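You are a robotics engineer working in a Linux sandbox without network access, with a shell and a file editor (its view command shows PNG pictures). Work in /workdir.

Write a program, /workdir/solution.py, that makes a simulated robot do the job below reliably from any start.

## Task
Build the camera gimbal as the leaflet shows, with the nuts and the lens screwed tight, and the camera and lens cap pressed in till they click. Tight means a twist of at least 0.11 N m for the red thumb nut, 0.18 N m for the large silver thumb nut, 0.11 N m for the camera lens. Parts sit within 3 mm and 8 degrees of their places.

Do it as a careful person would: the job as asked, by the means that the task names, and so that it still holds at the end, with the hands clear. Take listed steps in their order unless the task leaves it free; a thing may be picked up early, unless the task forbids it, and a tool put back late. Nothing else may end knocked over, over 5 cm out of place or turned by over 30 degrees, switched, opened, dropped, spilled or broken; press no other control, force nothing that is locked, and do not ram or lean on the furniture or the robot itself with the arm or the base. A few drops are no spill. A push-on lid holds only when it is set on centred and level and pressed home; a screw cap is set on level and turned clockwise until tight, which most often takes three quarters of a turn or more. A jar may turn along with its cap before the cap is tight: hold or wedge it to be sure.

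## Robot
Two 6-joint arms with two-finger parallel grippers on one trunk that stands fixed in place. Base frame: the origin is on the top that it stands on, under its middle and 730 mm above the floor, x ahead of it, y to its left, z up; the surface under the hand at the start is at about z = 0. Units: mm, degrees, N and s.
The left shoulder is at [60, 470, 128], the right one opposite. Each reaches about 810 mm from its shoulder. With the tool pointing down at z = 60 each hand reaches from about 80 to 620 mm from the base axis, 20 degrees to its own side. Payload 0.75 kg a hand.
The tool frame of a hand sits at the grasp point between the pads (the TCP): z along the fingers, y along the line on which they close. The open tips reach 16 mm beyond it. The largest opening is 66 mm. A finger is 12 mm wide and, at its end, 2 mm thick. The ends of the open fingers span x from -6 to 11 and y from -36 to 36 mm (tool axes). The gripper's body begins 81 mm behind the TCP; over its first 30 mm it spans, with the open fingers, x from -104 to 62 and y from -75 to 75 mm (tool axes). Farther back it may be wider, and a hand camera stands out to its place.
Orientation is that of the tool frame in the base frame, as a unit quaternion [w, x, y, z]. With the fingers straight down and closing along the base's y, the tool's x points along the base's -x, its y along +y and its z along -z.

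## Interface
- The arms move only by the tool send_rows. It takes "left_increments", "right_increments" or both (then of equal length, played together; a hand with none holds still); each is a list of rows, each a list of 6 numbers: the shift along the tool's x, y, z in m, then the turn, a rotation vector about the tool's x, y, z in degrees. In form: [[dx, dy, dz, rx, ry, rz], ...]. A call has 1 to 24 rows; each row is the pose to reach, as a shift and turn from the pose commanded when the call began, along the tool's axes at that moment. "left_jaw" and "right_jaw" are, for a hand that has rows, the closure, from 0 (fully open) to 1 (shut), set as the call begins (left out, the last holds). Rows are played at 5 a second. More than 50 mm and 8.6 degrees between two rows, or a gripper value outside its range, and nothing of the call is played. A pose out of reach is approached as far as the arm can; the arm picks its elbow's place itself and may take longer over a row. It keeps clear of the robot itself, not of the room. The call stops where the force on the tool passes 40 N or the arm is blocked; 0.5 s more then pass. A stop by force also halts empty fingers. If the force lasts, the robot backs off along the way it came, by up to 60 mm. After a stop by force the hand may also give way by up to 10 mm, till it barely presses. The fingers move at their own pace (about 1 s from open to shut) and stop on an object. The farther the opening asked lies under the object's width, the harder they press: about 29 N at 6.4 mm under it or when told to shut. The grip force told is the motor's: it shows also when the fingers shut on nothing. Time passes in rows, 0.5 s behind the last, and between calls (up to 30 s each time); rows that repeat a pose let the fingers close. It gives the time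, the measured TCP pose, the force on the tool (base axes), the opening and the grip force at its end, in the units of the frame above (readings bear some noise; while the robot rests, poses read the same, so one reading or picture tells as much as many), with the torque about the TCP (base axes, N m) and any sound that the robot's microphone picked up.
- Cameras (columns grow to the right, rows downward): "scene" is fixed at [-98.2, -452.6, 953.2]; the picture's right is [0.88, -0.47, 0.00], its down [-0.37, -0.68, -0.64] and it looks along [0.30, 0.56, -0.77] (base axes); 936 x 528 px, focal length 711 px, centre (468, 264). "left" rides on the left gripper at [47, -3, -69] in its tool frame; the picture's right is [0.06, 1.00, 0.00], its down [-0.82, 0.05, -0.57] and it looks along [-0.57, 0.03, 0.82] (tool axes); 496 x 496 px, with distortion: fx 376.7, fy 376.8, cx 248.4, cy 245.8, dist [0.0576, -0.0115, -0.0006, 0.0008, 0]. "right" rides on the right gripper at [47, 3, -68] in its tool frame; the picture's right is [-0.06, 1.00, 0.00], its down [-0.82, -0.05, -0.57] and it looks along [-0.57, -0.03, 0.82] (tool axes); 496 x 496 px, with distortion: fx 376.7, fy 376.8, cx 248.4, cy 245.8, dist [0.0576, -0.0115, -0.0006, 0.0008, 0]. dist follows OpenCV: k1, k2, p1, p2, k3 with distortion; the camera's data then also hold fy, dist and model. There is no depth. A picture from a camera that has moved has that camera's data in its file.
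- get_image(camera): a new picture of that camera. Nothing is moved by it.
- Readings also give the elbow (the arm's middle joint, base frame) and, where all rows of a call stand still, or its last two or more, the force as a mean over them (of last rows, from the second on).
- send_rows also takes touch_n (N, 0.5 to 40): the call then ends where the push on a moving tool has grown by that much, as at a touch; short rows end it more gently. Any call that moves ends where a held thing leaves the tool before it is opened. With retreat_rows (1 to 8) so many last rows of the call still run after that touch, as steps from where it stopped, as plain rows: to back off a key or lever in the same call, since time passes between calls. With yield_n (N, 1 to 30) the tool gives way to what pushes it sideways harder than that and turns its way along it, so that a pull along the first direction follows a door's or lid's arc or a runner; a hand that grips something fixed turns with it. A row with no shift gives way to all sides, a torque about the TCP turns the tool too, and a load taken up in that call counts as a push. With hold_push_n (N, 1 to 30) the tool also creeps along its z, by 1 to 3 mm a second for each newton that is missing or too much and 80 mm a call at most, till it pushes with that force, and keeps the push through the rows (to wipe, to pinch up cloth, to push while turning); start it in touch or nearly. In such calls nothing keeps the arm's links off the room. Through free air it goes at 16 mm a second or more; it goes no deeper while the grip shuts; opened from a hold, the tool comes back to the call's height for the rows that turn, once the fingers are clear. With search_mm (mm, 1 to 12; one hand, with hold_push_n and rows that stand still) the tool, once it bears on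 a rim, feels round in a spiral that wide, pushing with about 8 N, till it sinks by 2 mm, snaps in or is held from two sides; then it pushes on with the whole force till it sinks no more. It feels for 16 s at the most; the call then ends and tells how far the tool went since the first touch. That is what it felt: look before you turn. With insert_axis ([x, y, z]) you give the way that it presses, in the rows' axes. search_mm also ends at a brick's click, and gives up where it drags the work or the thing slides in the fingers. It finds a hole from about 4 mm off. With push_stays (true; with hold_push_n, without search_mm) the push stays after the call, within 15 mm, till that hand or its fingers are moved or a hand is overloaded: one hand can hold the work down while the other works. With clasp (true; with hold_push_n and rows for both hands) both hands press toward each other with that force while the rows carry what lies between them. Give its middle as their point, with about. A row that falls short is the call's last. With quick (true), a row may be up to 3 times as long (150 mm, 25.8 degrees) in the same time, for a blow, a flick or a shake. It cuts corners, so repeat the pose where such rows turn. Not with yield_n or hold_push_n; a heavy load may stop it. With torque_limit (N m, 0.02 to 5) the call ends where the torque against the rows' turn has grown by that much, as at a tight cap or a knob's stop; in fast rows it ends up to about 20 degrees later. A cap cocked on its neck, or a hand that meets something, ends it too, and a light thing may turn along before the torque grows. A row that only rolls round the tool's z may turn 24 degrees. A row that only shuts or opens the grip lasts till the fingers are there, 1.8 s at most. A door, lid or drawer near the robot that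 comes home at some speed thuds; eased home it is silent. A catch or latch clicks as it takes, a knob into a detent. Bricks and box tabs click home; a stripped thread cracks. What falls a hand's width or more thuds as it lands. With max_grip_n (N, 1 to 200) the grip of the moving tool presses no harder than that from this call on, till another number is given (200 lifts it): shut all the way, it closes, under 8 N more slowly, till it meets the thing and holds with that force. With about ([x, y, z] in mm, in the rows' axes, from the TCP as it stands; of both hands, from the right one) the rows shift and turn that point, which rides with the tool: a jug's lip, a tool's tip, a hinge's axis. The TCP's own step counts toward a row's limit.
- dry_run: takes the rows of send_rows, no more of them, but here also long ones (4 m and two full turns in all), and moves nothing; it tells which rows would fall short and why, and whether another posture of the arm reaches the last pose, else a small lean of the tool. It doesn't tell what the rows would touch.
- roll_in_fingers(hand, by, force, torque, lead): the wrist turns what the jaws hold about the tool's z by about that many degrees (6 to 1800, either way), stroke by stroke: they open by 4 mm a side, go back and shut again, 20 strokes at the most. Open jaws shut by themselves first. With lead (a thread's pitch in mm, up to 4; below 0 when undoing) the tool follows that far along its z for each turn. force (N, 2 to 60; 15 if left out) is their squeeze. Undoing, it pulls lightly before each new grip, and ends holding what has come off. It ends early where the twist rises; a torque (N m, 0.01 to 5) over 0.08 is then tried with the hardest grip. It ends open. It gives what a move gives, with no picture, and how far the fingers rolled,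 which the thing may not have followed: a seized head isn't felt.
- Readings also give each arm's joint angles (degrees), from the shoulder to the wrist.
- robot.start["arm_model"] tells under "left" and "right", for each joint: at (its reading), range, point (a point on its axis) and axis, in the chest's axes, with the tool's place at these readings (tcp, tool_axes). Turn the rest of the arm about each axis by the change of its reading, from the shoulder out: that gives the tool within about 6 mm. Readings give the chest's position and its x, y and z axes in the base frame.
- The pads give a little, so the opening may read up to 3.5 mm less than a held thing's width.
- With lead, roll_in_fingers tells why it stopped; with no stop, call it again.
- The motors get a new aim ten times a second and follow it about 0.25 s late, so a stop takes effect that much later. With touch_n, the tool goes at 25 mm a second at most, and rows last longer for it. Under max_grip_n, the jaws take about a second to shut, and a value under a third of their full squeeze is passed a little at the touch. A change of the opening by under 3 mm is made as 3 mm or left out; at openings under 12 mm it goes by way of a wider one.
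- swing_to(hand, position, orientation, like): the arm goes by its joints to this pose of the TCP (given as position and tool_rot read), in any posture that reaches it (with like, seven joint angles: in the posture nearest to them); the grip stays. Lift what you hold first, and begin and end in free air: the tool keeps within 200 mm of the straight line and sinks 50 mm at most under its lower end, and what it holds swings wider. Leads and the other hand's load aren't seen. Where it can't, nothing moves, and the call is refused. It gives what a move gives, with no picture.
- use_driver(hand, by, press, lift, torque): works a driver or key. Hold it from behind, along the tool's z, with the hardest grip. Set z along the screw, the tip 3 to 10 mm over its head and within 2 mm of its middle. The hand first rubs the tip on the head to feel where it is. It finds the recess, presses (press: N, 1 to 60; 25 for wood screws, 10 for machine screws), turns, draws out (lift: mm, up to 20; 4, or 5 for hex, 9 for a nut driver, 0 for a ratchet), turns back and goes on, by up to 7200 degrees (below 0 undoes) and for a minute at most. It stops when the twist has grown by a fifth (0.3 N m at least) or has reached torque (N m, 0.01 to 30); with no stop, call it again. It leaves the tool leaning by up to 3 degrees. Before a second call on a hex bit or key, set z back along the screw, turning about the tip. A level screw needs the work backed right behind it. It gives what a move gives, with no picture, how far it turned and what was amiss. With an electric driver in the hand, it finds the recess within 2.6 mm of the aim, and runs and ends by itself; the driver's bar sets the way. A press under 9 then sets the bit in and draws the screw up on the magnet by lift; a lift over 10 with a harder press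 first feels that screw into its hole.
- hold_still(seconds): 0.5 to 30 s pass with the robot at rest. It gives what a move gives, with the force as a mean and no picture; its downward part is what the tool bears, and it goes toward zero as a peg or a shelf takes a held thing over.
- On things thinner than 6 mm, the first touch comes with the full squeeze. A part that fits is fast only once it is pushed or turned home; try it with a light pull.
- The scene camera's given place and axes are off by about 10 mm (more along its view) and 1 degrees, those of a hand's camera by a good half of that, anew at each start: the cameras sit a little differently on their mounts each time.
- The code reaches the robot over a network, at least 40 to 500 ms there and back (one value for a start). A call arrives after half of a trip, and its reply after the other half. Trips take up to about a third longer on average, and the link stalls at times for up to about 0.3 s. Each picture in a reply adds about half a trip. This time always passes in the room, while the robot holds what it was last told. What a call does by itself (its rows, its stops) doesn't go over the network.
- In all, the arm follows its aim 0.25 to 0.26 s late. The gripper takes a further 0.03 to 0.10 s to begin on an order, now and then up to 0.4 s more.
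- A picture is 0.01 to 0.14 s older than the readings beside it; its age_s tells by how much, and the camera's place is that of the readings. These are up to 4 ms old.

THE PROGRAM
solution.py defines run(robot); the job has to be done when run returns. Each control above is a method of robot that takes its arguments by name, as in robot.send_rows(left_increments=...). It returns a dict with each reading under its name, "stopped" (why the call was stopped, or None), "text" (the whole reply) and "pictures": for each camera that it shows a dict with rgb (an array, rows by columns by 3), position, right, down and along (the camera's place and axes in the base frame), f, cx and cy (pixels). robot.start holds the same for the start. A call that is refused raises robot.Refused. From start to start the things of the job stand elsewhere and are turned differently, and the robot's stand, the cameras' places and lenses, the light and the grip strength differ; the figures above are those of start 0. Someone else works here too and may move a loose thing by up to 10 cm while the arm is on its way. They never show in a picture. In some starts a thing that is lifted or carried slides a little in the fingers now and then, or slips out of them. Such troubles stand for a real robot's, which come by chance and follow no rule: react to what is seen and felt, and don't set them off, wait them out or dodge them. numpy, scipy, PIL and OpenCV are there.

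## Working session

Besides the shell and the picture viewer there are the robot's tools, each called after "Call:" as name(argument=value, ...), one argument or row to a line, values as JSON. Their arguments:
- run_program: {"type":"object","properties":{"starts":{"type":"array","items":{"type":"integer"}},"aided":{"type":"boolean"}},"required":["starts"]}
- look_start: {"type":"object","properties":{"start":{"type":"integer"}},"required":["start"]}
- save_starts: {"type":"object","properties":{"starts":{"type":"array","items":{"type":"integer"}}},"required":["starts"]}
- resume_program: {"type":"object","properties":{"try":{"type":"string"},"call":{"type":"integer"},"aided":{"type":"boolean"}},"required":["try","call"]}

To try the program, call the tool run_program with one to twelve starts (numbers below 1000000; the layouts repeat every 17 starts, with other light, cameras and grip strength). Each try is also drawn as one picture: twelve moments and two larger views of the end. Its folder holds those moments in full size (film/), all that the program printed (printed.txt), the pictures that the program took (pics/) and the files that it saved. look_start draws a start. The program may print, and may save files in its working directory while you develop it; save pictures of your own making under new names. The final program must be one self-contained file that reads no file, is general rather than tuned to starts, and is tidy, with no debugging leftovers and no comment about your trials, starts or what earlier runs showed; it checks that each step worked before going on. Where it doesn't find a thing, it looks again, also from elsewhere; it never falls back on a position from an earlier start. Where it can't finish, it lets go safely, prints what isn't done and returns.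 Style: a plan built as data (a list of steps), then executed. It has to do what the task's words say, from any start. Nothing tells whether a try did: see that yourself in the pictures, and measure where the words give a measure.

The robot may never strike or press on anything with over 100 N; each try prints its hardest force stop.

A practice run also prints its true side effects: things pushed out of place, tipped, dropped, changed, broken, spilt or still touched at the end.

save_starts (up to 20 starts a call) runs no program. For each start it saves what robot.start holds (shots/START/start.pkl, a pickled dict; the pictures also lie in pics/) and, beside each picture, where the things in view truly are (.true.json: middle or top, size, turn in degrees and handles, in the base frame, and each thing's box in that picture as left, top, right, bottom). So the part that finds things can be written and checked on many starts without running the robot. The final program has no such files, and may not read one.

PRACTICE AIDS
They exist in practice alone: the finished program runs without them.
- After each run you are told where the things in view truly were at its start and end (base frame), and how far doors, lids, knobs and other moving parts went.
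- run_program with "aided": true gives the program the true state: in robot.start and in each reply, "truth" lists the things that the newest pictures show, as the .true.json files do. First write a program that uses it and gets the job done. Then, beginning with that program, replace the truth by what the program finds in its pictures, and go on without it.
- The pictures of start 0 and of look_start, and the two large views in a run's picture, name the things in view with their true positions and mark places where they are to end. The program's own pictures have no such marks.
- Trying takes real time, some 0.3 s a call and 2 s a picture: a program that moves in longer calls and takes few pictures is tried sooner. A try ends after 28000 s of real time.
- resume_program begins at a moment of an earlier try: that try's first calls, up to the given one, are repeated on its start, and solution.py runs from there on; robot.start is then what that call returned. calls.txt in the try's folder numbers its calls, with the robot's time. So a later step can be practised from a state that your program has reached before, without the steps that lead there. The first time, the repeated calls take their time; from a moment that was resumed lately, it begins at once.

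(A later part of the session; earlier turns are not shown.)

```bash
cd /workdir; cat src/00_head.py src/10_geom.py src/20_shapes.py
```

```text
"""Builds the camera gimbal of the leaflet."""

import contextlib
import copy
import itertools
import math
from collections import namedtuple
from functools import cached_property

import cv2
import numpy as np
from scipy.ndimage import binary_erosion, binary_opening, distance_transform_edt, gaussian_filter1d
from scipy.optimize import least_squares
from scipy.spatial import ConvexHull
from scipy.spatial.transform import Rotation

# ---------------------------------------------------------------- geometry
# Millimetres and degrees throughout; a pose is a 4x4 matrix.

def turn(vector):
    """Rotation matrix of a rotation vector."""
    return cv2.Rodrigues(np.radians(np.asarray(vector, float)))[0]


def turn_vector(rotation):
    return Rotation.from_matrix(rotation).as_rotvec(degrees=True)


def rot_y(angle):
    c, s = math.cos(math.radians(angle)), math.sin(math.radians(angle))
    return np.array([[c, 0, s], [0, 1, 0], [-s, 0, c]])


def rot_z(angle):
    c, s = math.cos(math.radians(angle)), math.sin(math.radians(angle))
    return np.array([[c, -s, 0], [s, c, 0], [0, 0, 1]])


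def pose(position=(0, 0, 0), rotation=np.eye(3)):
    result = np.eye(4)
    result[:3, :3], result[:3, 3] = rotation, position
    return result


def inverse(frame):
    return pose(-frame[:3, :3].T @ frame[:3, 3], frame[:3, :3].T)


def apply(frame, points):
    return np.asarray(points, float) @ frame[:3, :3].T + frame[:3, 3]


def nudge(step):
    """Pose of a shift followed by a rotation vector."""
    return pose(step[:3], turn(step[3:]))


def difference(a, b):
    """The step that leads from pose a to pose b, along a's axes."""
    between = inverse(a) @ b
    return np.r_[between[:3, 3], turn_vector(between[:3, :3])]


def unwound(steps):
    """The same steps, with turns that go on smoothly beyond half a turn."""
    last = np.zeros(3)
    for step in steps:
        turns = step[3:], step[3:] * (1 - 360 / max(np.linalg.norm(step[3:]), 1))
        last = min(turns, key=lambda each: np.linalg.norm(each - last))
        yield np.r_[step[:3], last]


def raised(frame, height):
    return pose((0, 0, height)) @ frame


def yaw_of(frame):
    return math.degrees(math.atan2(frame[1, 0], frame[0, 0]))


def standing(frame, level=0.0):
    return pose((*frame[:2, 3], level), rot_z(yaw_of(frame)))


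def distances(points, centre):
    """How far points lie from a centre, seen from above."""
    return np.linalg.norm((points - centre)[..., :2], axis=-1)


def nearest_rotation(matrix):
    u, _, v = np.linalg.svd(matrix)
    return u @ v


def tool_rotation(yaw, lean=0.0):
    """Fingers down, the hand camera looking toward yaw; lean swings the tips that way too."""
    return rot_z(yaw) @ rot_y(180 - lean)


# ---------------------------------------------------------------- kinematics

UPPER_ARM = np.array([60.0, 0.0, 300.0])
FOREARM = 300.0
HAND = 199.8


def forward(joints, shoulder):
    upper = rot_z(joints[0]) @ rot_y(joints[1])
    fore = upper @ rot_y(joints[2])
    tool = fore @ rot_z(joints[3]) @ rot_y(joints[4]) @ rot_z(joints[5])
    return pose(shoulder + upper @ UPPER_ARM + FOREARM * fore[:, 2] + HAND * tool[:, 2], tool)


def wrist_of(tool):
    return tool[:3, 3] - HAND * tool[:3, 2]


def joints_for(tool, shoulder):
    """Elbow-up joint angles of a tool pose; a stretched arm where it is out of reach."""
    wrist = wrist_of(tool) - shoulder
    span, upper = np.linalg.norm(wrist), np.linalg.norm(UPPER_ARM)
    crank = math.atan2(UPPER_ARM[0], UPPER_ARM[2])
    at_shoulder = math.acos(min(1.0, (upper**2 + span**2 - FOREARM**2) / (2 * upper * span)))
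    at_elbow = math.acos(max(-1.0, (upper**2 + FOREARM**2 - span**2) / (2 * upper * FOREARM)))
    arm = np.degrees([math.atan2(wrist[1], wrist[0]),
                      math.atan2(math.hypot(*wrist[:2]), wrist[2]) - at_shoulder - crank,
                      math.pi - at_elbow + crank])
    rest = (rot_z(arm[0]) @ rot_y(arm[1] + arm[2])).T @ tool[:3, :3]
    return np.r_[arm, np.degrees([math.atan2(rest[1, 2], rest[0, 2]), math.acos(min(1.0, rest[2, 2])),
                                  math.atan2(rest[2, 1], -rest[2, 0])])]


# ---------------------------------------------------------------- shapes

BOTH = (1, -1)


class Solid:
    """A convex body: its corners, its face planes and samples along its edges."""

    def __init__(self, corners, spacing=2.0):
        hull = ConvexHull(corners)
        self.corners = corners[hull.vertices]
        self.planes = np.unique(hull.equations.round(6), axis=0)
        face, k = np.nonzero(hull.neighbors > np.arange(len(hull.neighbors))[:, None])
        sides = np.stack([hull.equations[face], hull.equations[hull.neighbors[face, k]]], axis=1)
        bend = (sides[:, 0, :3] * sides[:, 1, :3]).sum(axis=1)
        start = corners[hull.simplices[face, (k + 1) % 3]]
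        along = corners[hull.simplices[face, (k + 2) % 3]] - start
        length = np.linalg.norm(along, axis=1)
        counts = np.maximum(1, np.round(length / spacing)).astype(int) * ((bend < 0.9999) & (length > 0.3))
        edge = np.repeat(np.arange(len(counts)), counts)
        share = np.concatenate([(np.arange(n) + 0.5) / n for n in counts if n])
        self.samples = start[edge] + share[:, None] * along[edge]
        self.tangents = along[edge] / length[edge, None]
        self.sides, self.sharp = sides[edge], bend[edge] < 0.6

    def moved(self, frame):
        other, back = copy.copy(self), inverse(frame)
        other.corners, other.samples = apply(frame, self.corners), apply(frame, self.samples)
        other.tangents = self.tangents @ frame[:3, :3].T
        other.planes, other.sides = self.planes @ back, self.sides @ back
        return other

    def outline(self, eye):
        """Which edge samples lie on the silhouette or on a crease that faces the eye."""
        front = self.sides[..., :3] @ eye + self.sides[..., 3] > 0
        return (front[:, 0] != front[:, 1]) | (front[:, 0] & self.sharp)

    def distance(self, points):
        """How far points lie outside, at least."""
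        return (points @ self.planes[:, :3].T + self.planes[:, 3]).max(axis=1)

    def hides(self, points, eye, margin):
        near = points @ self.planes[:, :3].T + self.planes[:, 3] - margin
        far = self.planes[:, :3] @ eye + self.planes[:, 3] - margin
        with np.errstate(divide="ignore", invalid="ignore"):
            crossing = near / (near - far)
        enters = np.where(far < near, crossing, 0).max(axis=1).clip(0, None)
        return enters < np.where(far > near, crossing, 1).min(axis=1).clip(None, 1)


def moved(solids, frame):
    return [solid.moved(frame) for solid in solids]


def corners_of(x, y, z):
    return np.array(list(itertools.product(x, y, z)), float)


def box(x, y, z):
    return Solid(corners_of(x, y, z))


def plate(x, y, z):
    """A box so thin that its creases can't be told from its silhouette."""
    solid = box(x, y, z)
    solid.sharp[:] = False
    return solid


def lathe(profile, at=(0, 0), facets=32):
    """A round body from its (radius, height) profile."""
    angles = np.arange(facets) * 2 * np.pi / facets
    return Solid(np.array([(at[0] + radius * math.cos(a), at[1] + radius * math.sin(a), z)
                           for radius, z in profile for a in angles]))


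def disc(radius, z, at=(0, 0)):
    """A hole or a glass, as it shows in a top face."""
    return lathe([(radius, z), (radius, z + 0.02)], at, 20)


def ring(radius, height, bore, bore_below):
    return [lathe([(radius, 0), (radius, height)]), disc(bore, height), disc(bore_below, -0.02)]


def nut(radius, height, bore, collar):
    return [lathe([(radius, 3.3), (radius, height)]), lathe([(collar, 0), (collar, 3.3)]),
            disc(bore, height), disc(bore, -0.02)]


def damper(height, belt, bore):
    return [lathe([(7.55, 0), (9.2, belt), (9.2, height - belt), (7.55, height)]),
            disc(bore, height), disc(bore, -0.02)]


# Where the fingertips take a part: their middle, the width between them and the hand's
# yaws (None: any), all in the part's frame, and the squeeze in N.
Grip = namedtuple("Grip", "tips width yaws force")


class Kind:
    """A kind of part, standing on its foot at the origin.

    tint is its mean colour against the mat's, period the turn about z after which it looks the
    same (0: round), and face what of it stands out from the mat, if the rest is a mirror. It can
    be fitted when held by one of its grips; the spare ones serve only to move it.
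    """

    def __init__(self, name, tint, period, grips, solids, face=None, spare=()):
        self.name, self.tint, self.period, self.grips, self.solids = name, tint, period, grips, solids
        self.face, self.spare = face or solids, list(spare)
        self.upright, self.postures, self.twin, self.clarity = self, [self], None, 1.0
        self.hull = Solid(np.concatenate([solid.corners for solid in solids]))
        self.height, self.radius = self.hull.corners[:, 2].max(), np.hypot(*self.hull.corners[:, :2].T).max()
        points = np.concatenate([solid.samples for solid in solids])
        self.cloud = points[np.unique(np.round(points / 4), axis=0, return_index=True)[1]]


STUDS = [(46 * a, 36 * b) for a in BOTH for b in BOTH]
DIAGONAL = math.degrees(math.atan2(36, 46))


def stud(at, foot):
    return lathe([(2.5, foot), (2.5, 46.4), (2, 47)], at, 12)


BASE = Kind("mounting plate", (0.26, 0.18, -0.7), 180,
            [Grip((x, y, 20), 5, [DIAGONAL * np.sign(x * y) + 90 * s for s in BOTH], 29) for x, y in STUDS],
            [plate((-62, 62), (-50, 50), (0, 6))] + [stud(at, 6) for at in STUDS])
BLUE = Kind("blue damper", (-0.35, 0.62, -0.75), 0, [Grip((0, 0, 3), 18.4, None, 14)], damper(16, 5, 3.2))
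WHITE = Kind("white damper", (0.28, 0.07, 0), 0, [Grip((0, 0, 2.5), 18.4, None, 14)], damper(12, 3.5, 3))
FLOAT = Kind("floating plate", (0.3, 0.15, -0.95), 180, [Grip((0, 0, 12), 15, [90, 270], 29)],
             [plate((-56, 56), (-46, 46), (0, 4)), lathe([(7.5, 4), (7.5, 23.5)]), box((-5, 5), (-5, 5), (23.5, 29.5)),
              lathe([(4, 29.5), (4, 39), (3, 40)], facets=16)] + [disc(3.1, 4, at) for at in STUDS],
             spare=[Grip((0, 0, 12), 15, None, 29)])
RED = Kind("red thumb nut", (1.05, 0, -0.95), 0, [Grip((0, 0, 2.5), 20, None, 29)], nut(10, 12, 2.8, 5.8))
MOTOR = Kind("pan motor", (0.48, -0.66, -0.35), 0, [Grip((0, 0, 6), 42, None, 29)], ring(21, 20, 7.8, 7.8))
YOKE = Kind("yoke", (0.12, 0.33, -0.75), 180, [Grip((43 * a, 0, 34), 10, [90, 270], 29) for a in BOTH],
            [box((-48, 48), (-14, 14), (0, 6)), box((-5.3, 5.3), (-5.3, 5.3), (6, 6.02))]
            + [box((38 * a, 48 * a), (-14, 14), (6, 50)) for a in BOTH]
            + [box((38 * a, 48 * a), (8.5 * b, 14 * b), (50, 66)) for a in BOTH for b in BOTH],
            spare=[Grip((0, 0, 2), 28, [0, 180], 29)])
SILVER = Kind("silver thumb nut", (0.26, 0.13, -0.05), 0, [Grip((0, 0, 2.5), 26, None, 29)], nut(13, 13, 4.3, 7.8),
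              [lathe([(13, 10), (13, 13)])])
CAMERA = Kind("camera", (0.28, 0.12, -0.25), 180, [Grip((0, 0, 18), 44, [0, 180], 29)],
              [Solid(np.r_[corners_of((-28, 28), (-20.5, 20.5), (1.5, 36.5)),
                           corners_of((-26.5, 26.5), (-22, 22), (1.5, 36.5)),
                           corners_of((-26.5, 26.5), (-20.5, 20.5), (0, 38))]),
               lathe([(12, 38), (12, 42.8), (10.8, 44)]), disc(9.3, 44)]
              + [box((28 * a, 48 * a), (-8, 8), (20, 36)) for a in BOTH],
              spare=[Grip((0, 0, 39.5), 24, None, 29)])
LENS = Kind("lens", (0.18, 0.18, -1.15), 0, [Grip((0, 0, 11), 36, None, 29)], ring(18, 30, 14.7, 12.4))
CAP = Kind("lens cap", (0.82, -0.55, -0.3), 0, [Grip((0, 0, 2.5), 42.8, None, 25)],
           [lathe([(21.4, 0), (21.4, 10)]), disc(18.5, -0.02)])
KIT = {BASE: 1, BLUE: 4, FLOAT: 1, WHITE: 4, RED: 4, MOTOR: 1, YOKE: 1, SILVER: 1, CAMERA: 1, LENS: 1, CAP: 1}

TURNING_LEAN = 42


def laid_down(kind, rotation):
    """The pose in which a part that is turned so rests on the table at the origin."""
    corners = kind.hull.corners @ rotation.T
    return pose(-(corners.min(axis=0) + corners.max(axis=0) * [1, 1, 0]) / [2, 2, 1], rotation)


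def toppled(kind, period, grips, tint=None, yaw=0):
    """Adds the posture that a kind has when it has fallen over toward x.

    The hand undoes that fall by changing its lean; tumble is the frame that then gets put on the table.
    """
    rotation = rot_y(90) @ rot_z(yaw)
    spare = [grip._replace(yaws=[180]) for grip in grips if period == 360]
    other = Kind(kind.name, tint or kind.tint, period, grips, moved(kind.solids, laid_down(kind, rotation)), spare=spare)
    other.upright, other.righted, other.clarity = kind.upright, kind, 0.73 if period else 1.0
    other.tumble = inverse(laid_down(other, rotation.T @ rot_y(90 - 2 * TURNING_LEAN)))
    kind.upright.postures.append(other)
    return other


def on_its_side(kind, period):
    grip = kind.grips[0]
    return toppled(kind, period, [grip._replace(tips=(0, 0, kind.radius - 4.5), yaws=list(range(0, 360, period)))])


def one_way(kind, tint_below=None):
    """Adds the postures of a round part whose ends differ; a posture's twin has the ends swapped."""
    side = on_its_side(kind, 360)
    kind.twin = toppled(side, 0, kind.grips, tint_below)
    kind.twin.twin, side.twin = kind, side


on_its_side(BLUE, 180)
on_its_side(WHITE, 180)
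one_way(RED)
one_way(SILVER)
one_way(MOTOR, (0.3, 0.05, 0))
one_way(LENS, (0.28, 0.11, -1.5))
one_way(CAP)
toppled(YOKE, 360, [Grip((-5, 43 * a, 9.5), 10, [0], 29) for a in BOTH], yaw=90)

# The hand, in the tool frame.
TIPS = np.array([3.1, 0.0, 16.1])
FULL_OPENING = 66.0
FINGER = np.array([[-1.8, 0, 16.1], [8.1, 0, 16.1], [8.1, 1.7, 16.1], [-1.8, 1.7, 16.1],
                   [-33.4, 8.7, -70], [25, 8.7, -70], [25, 40, -70], [-33.4, 40, -70]])
FINGERS = [Solid(FINGER * [1, side, 1]) for side in BOTH]
FINGER_EDGES = np.array([[[-18.7, 4.65, -30], [-1.8, 0, 16.1]], [[-1.8, 0, 16.1], [8.1, 0, 16.1]],
                         [[8.1, 1.7, 16.1], [14.2, 15.6, -15]]])
HOUSING = [box((-104, 62), (-75, 75), (-200, -81)), box((28, 75), (-26, 26), (-110, -55))]


def fingers(opening):
    return [finger.moved(pose((0, side * opening / 2, 0))) for finger, side in zip(FINGERS, BOTH)]


class Part:
    """A part and where it is."""

    def __init__(self, kind, frame):
        self.kind, self.frame = kind, frame

    @property
    def middle(self):
        return apply(self.frame, (0, 0, self.kind.height / 2))

    def solids(self):
        return moved(self.kind.solids, self.frame)

    def overlaps(self, other):
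        return any(a.kind.hull.distance(apply(inverse(a.frame), [b.middle * [1, 1, 0.2]]))[0] < 3
                   for a, b in ((self, other), (other, self)))
```

```bash
cd /workdir; cat src/80_mounting.py
```

```text
# ---------------------------------------------------------------- mounting

# Where a part goes on the mounting plate: its axis, the heights of its foot at which it can catch,
# and the one at which it comes to rest. The hand aims by the edges inside mark, which it sees from
# peek (ahead, aside and above); with no peek the part hides them, and the hand looks beforehand.
Fitting = namedtuple("Fitting", "name kind at entries rest mark peek")
AIMS = [(0, 0), (0, 0), (0.9, 0), (-0.9, 0), (0, 0.9), (0, -0.9)]


def column(at, radius, foot):
    return lathe([(radius, foot), (radius, 200)], at, 16)


def find_axis(bench, view, at, mark, swing=6):
    """The frame on the table under a place of the gimbal, as the edges inside mark show it."""
    gimbal, wide = bench.gimbal, np.ptp(mark.corners[:, 0]) > 60
    spot(bench, view, gimbal, 6, swing, at)
    found = fit(view, gimbal.kind.solids, gimbal.frame, (1, 1, 0, 0, 0, 2 * wide), blockers=view.load,
                pivot=gimbal.frame @ pose((*at, 0)), focus=mark)
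    return standing((found.frame if found.quality > FAIR_FIT else gimbal.frame) @ pose((*at, 0)))


def hand_over(bench, at, height, roll=0):
    """The pose of the builder's upright hand with its fingertips over a place of the gimbal."""
    point = apply(bench.gimbal.frame, (*at, height + TIPS[2]))
    return pose(point, tool_rotation(bench.builder.bearing(point)[1] + roll))


def inspect(bench, at, height, mark):
    """Looks down at a place of the gimbal with the empty hand."""
    locate(bench, bench.gimbal.kind)
    make_way_for(bench, bench.builder)
    travel(bench, bench.builder, hand_over(bench, at, height), opening=FULL_OPENING)
    return find_axis(bench, bench.builder.look(), at, mark)


def surroundings(bench, fitting, level):
    """What stands round a part on the gimbal, above a level."""
    obstacles, axis = bench.obstacles(bench.builder.held), apply(bench.gimbal.frame, (*fitting.at, 0))
    return obstacles[(distances(obstacles, axis) > fitting.kind.grips[0].width / 2 + 2) & (obstacles[:, 2] > level + 1)]


def best_turn(bench, fitting):
    """The turn about its axis with which the held part is set on most easily."""
    arm, grip = bench.builder, fitting.kind.grips[0]
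    seat, obstacles = bench.gimbal.frame @ pose((*fitting.at, fitting.rest)), surroundings(bench, fitting, fitting.rest)
    turns = bench.ranked([pose(rotation=rot_z(yaw)) for yaw in range(0, 360, fitting.kind.period or 10)],
                         lambda each: awkwardness(arm, seat @ each @ inverse(arm.hold), 50, grip.width + 12, obstacles))
    if not turns:
        raise Setback(f"no room for the hand to fit the {fitting.name}")
    return turns[0]


def foot_height(arm):
    return (arm.tool @ arm.hold)[2, 3]


def feel_in(arm, tool, entry, rest):
    """Lowers the held part past a rim on its way to rest; tool is the pose with its foot on that rim."""
    joints = arm.joints_to(tool)
    hover = arm.tool_at(joints - arm.shoulder_step(joints, 2))
    arm.slide(raised(hover, 1), pace=6)
    arm.settle(hover, arm.hold[:3, 3])
    arm.dip(foot_height(arm) - entry + 2)
    for attempt in range(3):
        if attempt:
            arm.wiggle()
        arm.dip(2.2)
        if foot_height(arm) < max(entry - 3, rest + 1.2):
            return True
        if attempt and foot_height(arm) > entry - 0.3:
            break
    return False


def confirm(bench, fitting, swing=6):
    """Checks, from more sides where need be, that a fitted part is at its place."""
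    arm, fitted = bench.builder, bench.stack[fitting.name]
    others = BASE.solids + [solid for part in bench.stack.values() if part is not fitted for solid in part.solids()]
    for side in (None, 0, 70, -70):
        if side is not None:
            travel(bench, arm, hand_over(bench, fitting.at, bench.gimbal.kind.height + 30, side), opening=FULL_OPENING)
        view = arm.look()
        spot(bench, view, bench.gimbal, 6, swing, fitting.at)
        place = bench.gimbal.frame @ fitted.frame
        found = fit(view, fitted.kind.solids, place, (0.5, 0.5, 0.5, 0, 0, 0), blockers=moved(others, bench.gimbal.frame))
        strange = off_colour(view, fitted.kind, view.silhouette(fitted.kind.face, place) & view.free())
        if found.quality > FAIR_FIT and np.linalg.norm((found.frame - place)[:3, 3]) < 2.5 and strange < 2:
            return
    bench.enter(fitting.name, None)
    bench.parts.append(Part(fitted.kind, place))
    bench.lose(bench.parts[-1])
    raise Setback(f"the {fitting.name} is not at its place")


def lower_onto(bench, fitting, axis):
    """Slides the held part down onto its place; axis is that place if it can't be seen past the part."""
    arm, top, turned = bench.builder, fitting.entries[0], best_turn(bench, fitting)
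    ahead, aside, above = fitting.peek or (0, 0, 25)
    for aim in AIMS if fitting.peek else AIMS[:2]:
        over = bench.gimbal.frame @ pose((*fitting.at, top + above)) @ turned @ inverse(arm.hold)
        travel(bench, arm, over @ pose((-ahead, aside, 0)))
        view = arm.look()
        check_hold(view, arm)
        if fitting.peek:
            axis = find_axis(bench, view, fitting.at, fitting.mark)
        goal = axis @ turned @ inverse(arm.hold) @ pose((*aim, 0))
        if ahead or aside:
            arm.slide(raised(goal, top + 15))
        entered = all(feel_in(arm, raised(goal, entry), entry, fitting.rest) for entry in fitting.entries)
        if entered and foot_height(arm) > fitting.rest + 3:
            arm.slide(raised(goal, fitting.rest + 1), pace=6)
        down = entered and arm.feel_down(5) and abs(foot_height(arm) - fitting.rest) < 3.5
        if down or not grips_well(arm, arm.grip):  # what slips out here may well land in its place
            return Part(fitting.kind, pose((*fitting.at, fitting.rest)) @ turned)
        arm.slide(raised(goal, top + 10), pace=8)
    raise Setback(f"the {fitting.name} won't go on")


def set_on(bench, fitting):
    """Fetches a part, slides it onto its place and lets go."""
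    arm = bench.builder
    locate(bench, bench.gimbal.kind)
    if fitting.name not in bench.stack:
        axis = None if fitting.peek else inspect(bench, fitting.at, fitting.entries[0] + 50, fitting.mark)
        fetch(bench, fitting.kind)
        bench.enter(fitting.name, lower_onto(bench, fitting, axis))
        bench.parts.remove(arm.held)
        let_go(arm, 50)
    else:
        inspect(bench, fitting.at, bench.gimbal.kind.height + 30, fitting.mark)
    confirm(bench, fitting)


def free_sweep(bench, fitting, tool, opening):
    """The pose from which the last joint can turn farthest with the hand clear, and the angle at which it ends."""
    arm, body, obstacles = bench.builder, fingers(opening) + HOUSING, surroundings(bench, fitting, tool[2, 3] - TIPS[2] - 4)
    joints, rolls = arm.joints_to(tool), np.arange(-156, 157, 3)
    clear = [clearance(arm.tool_at(np.r_[joints[:5], roll]), body, obstacles) > 1.5 for roll in rolls]
    runs = [[roll for roll, _ in run] for fine, run in itertools.groupby(zip(rolls, clear), lambda pair: pair[1]) if fine]
    sweep = min(runs, key=lambda run: abs(np.mean(run)) - 10 * len(run), default=[])
    if len(sweep) < 10:
        raise Setback(f"no room to turn the {fitting.name}")
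    return arm.tool_at(np.r_[joints[:5], sweep[0]]), sweep[-1]


def wrench(arm, last, torque):
    """Turns on in small steps against the twist; gives the twist that was kept up."""
    twists = [0.0, 0.0]
    while arm.aim[5] < last and len(twists) < 14 and min(twists[-2:]) < torque + 0.08:
        arm.send([[0, 0, 0, 0, 0, 4]] * 2)
        twists.append(arm.twist)
    return max(min(twists[-2:]), np.mean(twists[-4:]))


def screw_tight(bench, fitting, seat, pitch, torque):
    """Runs a part down its thread stroke by stroke, bearing on it so that the gimbal stays, and tightens it."""
    arm, kind, grip = bench.builder, fitting.kind, fitting.kind.grips[0]
    opening, mark = grip.width + 7, column(fitting.at, kind.radius + 1, seat)
    height, snug = bench.stack[fitting.name].frame[2, 3], False

    def stroke_at(axis):
        tool = pose(axis[:3, 3] + [0, 0, max(height, seat) + grip.tips[2] + TIPS[2]], tool_rotation(0))
        return free_sweep(bench, fitting, tool, opening)

    start, last = stroke_at(inspect(bench, fitting.at, bench.gimbal.kind.height + 30, mark))
    travel(bench, arm, raised(start, kind.height + 15), opening=opening)
    arm.slide(start, pace=7)
    while height > seat - 3 * pitch:
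        start, last = stroke_at(find_axis(bench, arm.look(), fitting.at, mark, 30 if snug else 8))
        arm.settle(start, TIPS * [0, 0, 1], within=0.6)
        if not squeeze(arm, grip):
            raise Setback(f"the fingers missed the {fitting.name}")
        arm.bear_down(12)
        first, pace = arm.joints[5], 23 if height > seat + 1.5 * pitch else 14
        if snug:
            twist = wrench(arm, last, torque)
            tight, snug = twist > torque + 0.05, twist > 0.08
        else:
            tight, snug = False, bool(arm.spin(last, pace, torque_limit=0.1)["stopped"]) or arm.twist > 0.09
        height -= pitch * max(arm.joints[5] - first, 10) / 360
        arm.relax()
        if tight and height > (seat + fitting.rest) / 2:
            raise Setback(f"the {fitting.name} binds before it is down")
        bench.enter(fitting.name, Part(kind, pose((*fitting.at, seat if tight else max(height, seat)))))
        if tight:
            arm.set_jaws(opening + 2)
            arm.slide(raised(arm.tool, 50), pace=9)
            return confirm(bench, fitting, 30)
        arm.spin(first, wait=3, opening=opening)
    raise Setback(f"the {fitting.name} turns without getting tight")


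def press_home(bench, fitting, seat, opening):
    """Presses a part down with the fingertips, harder and harder, till it clicks."""
    arm, kind = bench.builder, fitting.kind
    top = fitting.rest + kind.solids[0].corners[:, 2].max()
    axis = inspect(bench, fitting.at, top + 40, column(fitting.at, kind.radius + 1, fitting.rest))
    tool = min((axis @ pose((0, 0, top), tool_rotation(yaw)) @ pose(-TIPS) for yaw in (90, 270)),
               key=lambda each: abs(arm.joints_to(each)[5]))
    travel(bench, arm, raised(tool, 25), opening=opening)
    arm.slide(raised(tool, 4), pace=6)
    arm.settle(raised(tool, 2), within=0.8)
    arm.feel_down(4)
    for force in (10, 15, 20, 24, 28, 31, 34):
        clicked = arm.clicked
        if arm.bear_down(force)["stopped"] or clicked:
            break
    arm.slide(raised(tool, 40), pace=7)
    if not arm.clicked:
        raise Setback(f"the {fitting.name} did not click")
    bench.enter(fitting.name, Part(kind, pose((*fitting.at, seat))))
    confirm(bench, fitting)
```

```bash
cd /workdir; cat src/30_vision.py src/40_arm.py
```

```text
# ---------------------------------------------------------------- pictures

def chroma(rgb):
    """Log red and log blue against green, which shadows leave alone, and log green."""
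    light = np.log(cv2.GaussianBlur(rgb.astype(np.float32), (0, 0), 0.7) + 6)
    return light[..., 0] - light[..., 1], light[..., 2] - light[..., 1], light[..., 1]


def mat_colour(pictures):
    """The commonest hue among the well-lit pixels."""
    rgb = np.concatenate([picture[::4, ::4] for picture in pictures])
    red, blue, green = chroma(rgb)
    lit = green > np.percentile(green, 40)
    counts, reds, blues = np.histogram2d(red[lit], blue[lit], bins=50, range=[[-1.5, 0.5], [-1, 1]])
    i, j = np.unravel_index(cv2.GaussianBlur(counts, (0, 0), 1.0).argmax(), counts.shape)
    return np.median(rgb[lit & (abs(red - reds[i] - 0.02) < 0.12) & (abs(blue - blues[j] - 0.02) < 0.12)], axis=0)


def grown(mask, reach):
    return cv2.dilate(mask.astype(np.uint8), np.ones((2 * reach + 1,) * 2, np.uint8)) > 0


class View:
    """An undistorted picture of a hand camera, with the arm's state when it was taken."""

    def __init__(self, arm, picture):
        self.arm, self.joints, self.opening = arm, arm.joints, arm.opening
        self.load = moved(arm.held.kind.solids, arm.tool @ arm.hold) if arm.held else []
        self.focal = np.array([picture["f"], picture["fy"]])
        self.centre = np.array([picture["cx"], picture["cy"]])
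        lens = np.array([[self.focal[0], 0, self.centre[0]], [0, self.focal[1], self.centre[1]], [0, 0, 1]])
        self.size = np.array(picture["rgb"].shape[1::-1])
        maps = cv2.initUndistortRectifyMap(lens, np.array(picture["dist"], float), None, lens,
                                           tuple(map(int, self.size)), cv2.CV_32FC1)
        self.rgb = cv2.remap(np.asarray(picture["rgb"], np.uint8), *maps, cv2.INTER_CUBIC,
                             borderMode=cv2.BORDER_REPLICATE)
        self.valid = (maps[0] > 2) & (maps[0] < self.size[0] - 3) & (maps[1] > 2) & (maps[1] < self.size[1] - 3)
        self.locate()

    def locate(self):
        """Places the camera by the arm's present calibration."""
        self.tool = self.arm.tool_at(self.joints)
        self.camera = self.tool @ self.arm.mount
        self.eye = self.camera[:3, 3]

    def project(self, points):
        local = (points - self.eye) @ self.camera[:3, :3]
        return self.centre + self.focal * local[..., :2] / np.maximum(local[..., 2:], 1.0)

    def on_level(self, pixels, height):
        """Where the rays of pixels meet a level plane."""
        pixels = np.asarray(pixels, float)
        rays = np.concatenate([(pixels - self.centre) / self.focal, np.ones_like(pixels[..., :1])], axis=-1)
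        rays = rays @ self.camera[:3, :3].T
        return self.eye + rays * (height - self.eye[2]) / np.minimum(rays[..., 2:], -1e-3)

    def lookup(self, image, pixels):
        """An image's values at pixels; nothing beyond the picture."""
        u, v = np.moveaxis(np.round(pixels).clip(0, self.size - 1).astype(int), -1, 0)
        return image[v, u] * self.valid[v, u]

    def fingers(self):
        return moved(fingers(self.opening), self.tool)

    def silhouette(self, solids, frame=np.eye(4)):
        mask = np.zeros(self.valid.shape, np.uint8)
        for solid in solids:
            points = apply(frame, solid.samples)
            points = points[(points - self.eye) @ self.camera[:3, 2] > 5]
            if len(points) > 2:
                outline = cv2.convexHull(np.round(self.project(points) * 8).astype(np.int32))
                cv2.fillConvexPoly(mask, outline, 1, shift=3)
        return mask.astype(bool)

    def free(self, blockers=()):
        """The pixels that neither the fingers nor the blockers cover."""
        return self.valid & ~grown(self.silhouette(self.fingers() + list(blockers)), 4)

    @cached_property
    def tints(self):
        """The picture's chroma against the mat's."""
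        mat = np.log(self.arm.mat + 6)
        red, blue, green = chroma(self.rgb)
        return np.dstack([red - (mat[0] - mat[1]), blue - (mat[2] - mat[1]), green - mat[1]]).astype(np.float32)

    @cached_property
    def bare(self):
        """The pixels that show the mat."""
        red, blue, green = np.moveaxis(self.tints, 2, 0)
        bare = (red < 0.14) & (blue < 0.2) & (blue > -0.3)
        lit = bare & (green > -0.8)
        return bare & (green > (np.median(green[lit]) if lit.any() else 0) - 0.8)

    @cached_property
    def contrast(self):
        """Colour channels in which a shadow on the mat makes only a weak edge."""
        hue = self.arm.mat / np.linalg.norm(self.arm.mat)
        light = self.rgb @ hue
        return np.dstack([self.rgb - light[..., None] * hue, 0.2 * light]).astype(np.float32)

    @cached_property
    def grain(self):
        """For each pixel, the doubled direction of its edge as a complex number, up to 1 for a clear edge."""
        smooth = cv2.GaussianBlur(self.contrast, (0, 0), 1.0)
        slope = cv2.Sobel(smooth, -1, 1, 0, scale=1 / 8) + 1j * cv2.Sobel(smooth, -1, 0, 1, scale=1 / 8)
        doubled = (slope**2).sum(axis=2) / ((abs(slope)**2).sum(axis=2) + 1.5)
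        return cv2.GaussianBlur(doubled.real, (0, 0), 1.0) + 1j * cv2.GaussianBlur(doubled.imag, (0, 0), 1.0)

    def forget(self):
        for name in ("tints", "contrast", "grain"):
            self.__dict__.pop(name, None)

    def normals(self, points, tangents):
        along = self.project(points + 0.1 * tangents) - self.project(points)
        return along[..., ::-1] * [1, -1] / np.maximum(np.linalg.norm(along, axis=-1, keepdims=True), 1e-9)

    def agreement(self, points, tangents):
        """For each edge sample, how clearly the picture shows an edge there that runs its way."""
        normals = self.normals(points, tangents)
        return (self.lookup(self.grain, self.project(points)) * (normals[..., 0] - 1j * normals[..., 1])**2).real

    def edges(self, pixels, normals, span):
        """How far along its normal the nearest clear edge lies from each pixel, and its strength."""
        steps = np.arange(-span - 2, span + 2.01, 0.5)
        across = np.array([-1.5, -0.5, 0.5, 1.5])[:, None] * (normals[:, None, None, ::-1] * [-1, 1])
        probes = pixels[:, None, None] + steps[:, None, None] * normals[:, None, None] + across
        probes = probes.reshape(len(pixels), -1, 2).astype(np.float32)
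        profile = cv2.remap(self.contrast, probes, None, cv2.INTER_LINEAR, borderMode=cv2.BORDER_REPLICATE)
        profile = profile.reshape(len(pixels), len(steps), 4, -1).mean(axis=2)
        slope = 2 * np.linalg.norm(gaussian_filter1d(profile, 1.5, axis=1, order=1, mode="nearest"), axis=2)
        before, at, after, steps = slope[:, :-2], slope[:, 1:-1], slope[:, 2:], steps[1:-1]
        peaks = (at > before) & (at >= after) & (abs(steps) <= span)
        merit = peaks * (np.minimum(at, 6) * np.exp(-(steps / span)**2) + 0.01 * at)
        best = np.arange(len(pixels)), merit.argmax(axis=1)
        bulge = np.minimum(before[best] - 2 * at[best] + after[best], -1e-6)
        return steps[best[1]] + (0.25 * (before[best] - after[best]) / bulge).clip(-0.5, 0.5), at[best] * peaks[best]

    def outline(self, solids, blockers):
        """The edge samples of solids that this view can show, and their tangents."""
        chosen = [solid.outline(self.eye) for solid in solids]
        points = np.concatenate([solid.samples[c] for solid, c in zip(solids, chosen)])
        tangents = np.concatenate([solid.tangents[c] for solid, c in zip(solids, chosen)])
        owner = np.repeat(np.arange(len(solids)), [c.sum() for c in chosen])
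        shown = self.lookup(self.valid, self.project(points))
        for index, solid in enumerate(solids + blockers):
            tested = shown & (owner != index)
            shown[tested] = ~solid.hides(points[tested], self.eye, -0.05 if index < len(solids) else 0.8)
        return points[shown], tangents[shown]


# ---------------------------------------------------------------- fitting shapes to pictures

Fit = namedtuple("Fit", "frame quality samples")
FAIR_FIT, GOOD_FIT = 0.3, 0.5


def grid(*axes):
    """All steps over the given (span, pitch) of each of the six axes; 0 for an axis that stays."""
    values = [np.linspace(-axis[0], axis[0], 2 * math.ceil(axis[0] / axis[1]) + 1) if axis else [0] for axis in axes]
    return np.array(list(itertools.product(*values)))


def best_step(view, points, tangents, pivot, steps):
    """Of the steps about a pivot, the one that lays most edge samples on edges, as a motion."""
    few = slice(None, None, len(points) // 160 + 1)
    points, tangents = apply(inverse(pivot), points[few]), tangents[few] @ pivot[:3, :3]
    scores = []
    for some in np.array_split(steps, len(steps) // 500 + 1):
        turns = (pivot[:3, :3] @ Rotation.from_rotvec(some[:, 3:], degrees=True).as_matrix()).transpose(0, 2, 1)
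        scores.append(view.agreement(points @ turns + apply(pivot, some[:, :3])[:, None], tangents @ turns).mean(axis=1))
    doubt = ((steps / np.maximum(abs(steps).max(axis=0), 1e-9))**2).sum(axis=1)
    return pivot @ nudge(steps[np.argmax(np.concatenate(scores) * (1 - 0.05 * doubt))]) @ inverse(pivot)


def align(view, outline_at, pivot, spread, steps=None):
    """The motion that lays an outline on the picture's edges.

    outline_at gives the edge samples for a motion. spread is the motion's expected size along
    and about the pivot's axes, and steps are the motions to try first.
    """
    motion = np.eye(4)
    points, tangents = outline_at(motion)
    if steps is not None and len(points) >= 8:
        motion = best_step(view, points, tangents, pivot, steps)
    step, weights = difference(pivot, motion @ pivot), 1 / np.maximum(spread, 1e-3)**2
    for span in (5, 3, 2, 2):
        points, tangents = outline_at(motion)
        if len(points) < 8:
            return Fit(motion, 0.0, 0)
        pixels, normals = view.project(points), view.normals(points, tangents)
        offsets, strength = view.edges(pixels, normals, span)
        local = apply(inverse(motion @ pivot), points)
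        slopes = np.stack([((view.project(apply(pivot @ nudge(step + 0.05 * unit), local)) - pixels) * normals).sum(axis=1)
                           for unit in np.eye(6)], axis=1) / 0.05
        change = np.zeros(6)
        for _ in range(5):
            trust = (strength > 0.8) * np.minimum(1, strength / 3) / (1 + ((offsets - slopes @ change) * 3 / span)**2)
            change = np.linalg.solve(slopes.T * trust @ slopes + np.diag(weights), slopes.T * trust @ offsets - weights * step)
        step = step + change
        motion = pivot @ nudge(step) @ inverse(pivot)
    points, tangents = outline_at(motion)
    return Fit(motion, view.agreement(points, tangents).mean() if len(points) >= 8 else 0.0, len(points))


def fit(view, solids, frame, spread, steps=None, blockers=(), pivot=None, focus=None):
    """Where the picture shows solids that are expected at frame; only their edges inside focus count."""
    blockers = view.fingers() + list(blockers)

    def outline_at(motion):
        points, tangents = view.outline(moved(solids, motion @ frame), blockers)
        inside = slice(None) if focus is None else focus.moved(motion @ frame).distance(points) < 0
        return points[inside], tangents[inside]

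    found = align(view, outline_at, frame if pivot is None else pivot, np.array(spread, float), steps)
    return found._replace(frame=found.frame @ frame)


# ---------------------------------------------------------------- the arms

LOWEST_JOINTS = np.array([-165, -60, 24, -60, 10, -165])
HIGHEST_JOINTS = np.array([165, 62, 160, 60, 118, 165])
FARTHEST_INWARD = 73.5
ELBOW_ROOM = 65.0  # how far the elbow may stick out sideways
ROW_UNITS = np.array([1e-3, 1e-3, 1e-3, 1, 1, 1])
STIFFNESS = 4900.0  # N mm per degree, at shoulder and elbow
GENTLE = 16  # N, a touch that stands out from the joints' friction


class Setback(Exception):
    """Something did not go as it should; the step can be tried again."""


class Arm:
    """One arm: its readings, its calibration, and moves that allow for its soft, sticky joints.

    errors holds the joints' zero offsets, the shoulder's shift, the camera's shift and turn, and
    the shoulder's tilt.
    """

    def __init__(self, robot, side):
        start = robot.start
        self.robot, self.side, self.sign = robot, side, 1 if side == "left" else -1
        self.shoulder = np.array([60.0, 470.0 * self.sign, 0.0]) + start["chest position"]
        picture = start["pictures"][side]
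        axes = np.array([picture["right"], picture["down"], picture["along"]]).T
        self.camera_turn = nearest_rotation(np.array(start["arm_model"][side]["tool_axes"]) @ axes)
        self.set_errors(np.zeros(17))
        self.mat = None
        self.held = self.hold = self.grip = self.source = None
        self.clicked = False
        self.read(start)
        self.aim, self.way, self.adrift = self.joints, np.zeros(6), True

    def read(self, reply):
        w, x, y, z = reply[self.side + "_tool_rot"]
        told = pose(reply[self.side + "_position"], Rotation.from_quat([x, y, z, w]).as_matrix())
        self.joints, self.opening = joints_for(told, self.shoulder), reply[self.side + "_width"]
        self.push = reply.get(self.side + "_mean force", reply[self.side + "_force"])[2]
        self.twist = reply[self.side + "_moment"][2]
        self.clicked |= any(sound in str(reply.get("heard")) for sound in ("snap", "click"))
        return reply

    def set_errors(self, errors):
        self.errors = errors.copy()
        self.stand = pose(self.shoulder + errors[6:9], turn((*errors[15:], 0)))
        self.mount = pose(np.array([47, -3 * self.sign, -68.5]) + errors[9:12], self.camera_turn @ turn(errors[12:15]))

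    def tool_at(self, joints):
        return self.stand @ forward(joints + self.errors[:6], 0)

    @property
    def tool(self):
        return self.tool_at(self.joints)

    def joints_to(self, tool):
        return joints_for(inverse(self.stand) @ tool, 0) - self.errors[:6]

    def allows(self, joints, slack=0):
        """Whether the joints are well within their ranges, with the elbow in and the hand off its own stand."""
        elbow = rot_z(joints[0]) @ rot_y(joints[1]) @ [0, 0, UPPER_ARM[2]]
        return (np.all((joints > LOWEST_JOINTS - slack) & (joints < HIGHEST_JOINTS + slack))
                and -self.sign * joints[0] < FARTHEST_INWARD + slack / 2
                and (joints[1] > 0 or self.sign * elbow[1] < ELBOW_ROOM + 2 * slack)
                and self.bearing(forward(joints, self.shoulder)[:3, 3])[0] > 120 + min(60, 0.9 * abs(joints[5])) - slack)

    def can_follow(self, path):
        """Asks the robot whether it could take its joints along a path."""
        origin = forward(self.aim, self.shoulder)
        steps = [difference(origin, forward(joints + self.lead(joints), self.shoulder)) for joints in path]
        rows = (np.array(list(unwound(steps))) * ROW_UNITS)[::-(len(path) // 24 + 1)][::-1]
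        try:
            return "fall short" not in self.robot.dry_run(**{self.side + "_increments": rows.tolist()})["text"]
        except self.robot.Refused:
            return False

    def imagine(self, tool, part, hold, grip):
        """The arm as it would be at a pose, holding a part."""
        other = copy.copy(self)
        other.joints, other.opening = self.joints_to(tool), grip.width
        other.held, other.hold, other.grip = part, hold, grip
        return other

    def bearing(self, point):
        """Distance and direction of a point from the shoulder, seen from above."""
        x, y = np.asarray(point)[:2] - self.shoulder[:2]
        return math.hypot(x, y), math.degrees(math.atan2(y, x))

    def look(self):
        return View(self, self.robot.get_image(camera=self.side)["pictures"][self.side])

    def lead(self, joints):
        """How far the aim must lie beyond the joints, against gravity and against friction."""
        reach = self.bearing(forward(joints, self.shoulder)[:3, 3])[0]
        sag = np.array([0, 0.05 - 0.003 * reach, -0.3, 0, 0, 0])
        return sag + self.way * [0.12, 0.45 + 0.0012 * reach, 0.35, 0.17, 0.22, 0.12]

    def send(self, rows, opening=None, **options):
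        """One call of rows (mm and degrees, along the commanded tool's axes)."""
        options[self.side + "_increments"] = (np.array(rows, float) * ROW_UNITS).tolist()
        if opening is not None:
            options[self.side + "_jaw"] = float(np.clip(1 - opening / FULL_OPENING, 0, 1))
        reply = self.read(self.robot.send_rows(**options))
        if reply["stopped"]:
            self.aim, self.way, self.adrift = self.joints, np.zeros(6), True
        else:
            self.aim = joints_for(forward(self.aim, self.shoulder) @ nudge(np.array(rows[-1], float)), self.shoulder)
        return reply

    def follow(self, path, **options):
        """Takes the joints along a path; tells why it was stopped, if it was."""
        self.rebase()
        aims, last, last_aim = [], self.joints, self.aim
        for joints in path:
            self.way = np.where(abs(joints - last) > 0.03, np.sign(joints - last), self.way)
            aim = joints + self.lead(joints)
            step = difference(forward(last_aim, self.shoulder), forward(aim, self.shoulder))
            count = int(max(np.linalg.norm(step[:3]) / 45, np.linalg.norm(step[3:]) / 8)) + 1
            aims += list(np.linspace(last_aim, aim, count + 1)[1:])
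            last, last_aim = joints, aim
        aims.append(last_aim)
        for first in range(0, len(aims), 24):
            reply = self.aim_at(aims[first:first + 24], **options)
            if reply["stopped"]:
                return reply["stopped"]
        return None

    def line_to(self, tool, pace=12.0):
        """The joints' path on which the tool goes straight to a pose."""
        start = self.tool
        step = difference(start, tool)
        count = int(max(np.linalg.norm(step[:3]) / pace, np.linalg.norm(step[3:]) / 6)) + 1
        return [self.joints_to(start @ nudge(step * k / count)) for k in range(1, count + 1)]

    def slide(self, tool, pace=12.0, **options):
        return self.follow(self.line_to(tool, pace), **options)

    def settle(self, tool, point=TIPS, within=0.45):
        """Corrects the joints until, left to rest, they put a point of the tool where that pose has it."""
        self.rebase()
        goal, trim = self.joints_to(tool), np.zeros(6)
        for attempt in range(20):
            target = self.joints + self.correction(goal, point)
            self.way = np.where(abs(target - self.joints) > 0.03, np.sign(target - self.joints), 0)
            beyond = target + self.lead(target) + trim * abs(self.way)
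            self.way = np.zeros(6)
            self.aim_at([beyond] * 3 + [target + self.lead(target)] * 2)
            trim = (trim + 0.4 * (target - self.joints)).clip(-1.5, 1.5)
            miss = apply(self.tool, point) - apply(tool, point)
            tilt = np.linalg.norm(difference(self.tool, tool)[3:])
            if max(np.hypot(*miss[:2]) / within, abs(miss[2]), tilt / 0.8) < 1 + attempt / 12:
                break
        return miss

    def correction(self, goal, point):
        """Far joints go to the goal; waist and elbow, the finest, make up for those that are near enough."""
        change = np.where(abs(goal - self.joints) > [0, 0.14, 0, 0.4, 0.4, 0.4], goal - self.joints, 0)
        change[[0, 2]] = 0
        place = apply(self.tool_at(self.joints + change), point)[:2]
        levers = np.array([apply(self.tool_at(self.joints + change + unit), point)[:2] - place for unit in np.eye(6)[[0, 2]]])
        needed = np.linalg.lstsq(levers.T, apply(self.tool_at(goal), point)[:2] - place, rcond=None)[0]
        change[[0, 2]] = np.where(abs(needed) * np.linalg.norm(levers, axis=1) > 0.25, needed, 0)
        return change

    def lever(self, joints):
        """How far the tool sinks for a radian of the shoulder and of the elbow."""
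        sunk = [self.tool_at(joints)[2, 3] - self.tool_at(joints + 0.1 * unit)[2, 3] for unit in np.eye(6)[1:3]]
        return np.array([0, *sunk, 0, 0, 0]) / math.radians(0.1)

    def shoulder_step(self, joints, depth):
        return np.array([0, math.degrees(depth / self.lever(joints)[1]), 0, 0, 0, 0])

    def aim_at(self, aims, **options):
        origin = forward(self.aim, self.shoulder)
        return self.send([difference(origin, forward(aim, self.shoulder)) for aim in aims], **options)

    def dip(self, depth):
        """Lowers the tool by the shoulder alone, while the other joints rest; gives how far it went."""
        before, self.way = self.tool[2, 3], np.array([0, 1, 0, 0, 0, 0])
        edge = self.joints + self.lead(self.joints)
        self.aim_at(edge + np.outer([0, 0.33, 0.67, 1, 1], self.shoulder_step(self.joints, depth)))
        return before - self.tool[2, 3]

    def bear_down(self, force):
        """Presses straight down with about that force, or sinks some millimetres where nothing resists."""
        self.way = np.array([0, 1, 0, 0, 0, 0])
        beyond = np.outer([0.33, 0.67, 1, 1, 1], force * self.lever(self.joints) / STIFFNESS)
        return self.aim_at(self.joints + self.lead(self.joints) + beyond)

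    def set_jaws(self, opening, force=200):
        return self.send([np.zeros(6)] * 2, opening, max_grip_n=force)

    def feel_down(self, force):
        """Sinks until something bears that force, beyond the joints' friction; tells whether anything did."""
        needed = max(4.5, 0.8 * force)
        for _ in range(12):
            before = self.tool[2, 3]
            self.bear_down(force)
            if before - self.tool[2, 3] < 0.4:
                if self.push > needed:
                    return True
                force += 2.5
        return False

    def relax(self):
        """Stops pushing and twisting."""
        self.way = np.zeros(6)
        self.aim_at([self.joints + self.lead(self.joints)] * 2)

    def wiggle(self, radius=0.8):
        """Stirs the wrist in a small spiral."""
        turns = np.arange(1, 23) / 22
        circle = radius * np.minimum(1, 0.35 + turns) * np.exp(6j * np.pi * turns)
        self.aim_at([self.aim + [0, 0, 0, c.real, c.imag, 0] for c in circle] + [self.aim] * 2)

    def spin(self, roll, pace=23, wait=0, **options):
        """Turns the last joint alone, after some rows of waiting."""
        rolls = np.linspace(self.aim[5], roll, int(abs(roll - self.aim[5]) / pace) + 2)
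        return self.aim_at([[*self.aim[:5], angle] for angle in [*[rolls[0]] * wait, *rolls[1:], roll]], **options)

    def rebase(self):
        """Makes the aim known again, as a stop leaves it only roughly so."""
        if self.adrift:
            aim = self.joints + self.lead(self.joints)
            told = forward(aim, self.shoulder)
            x, y, z, w = Rotation.from_matrix(told[:3, :3]).as_quat().tolist()
            with contextlib.suppress(self.robot.Refused):
                reply = self.robot.swing_to(hand=self.side, position=told[:3, 3].tolist(), orientation=[w, x, y, z])
                self.aim, self.adrift = aim, bool(self.read(reply)["stopped"])
```

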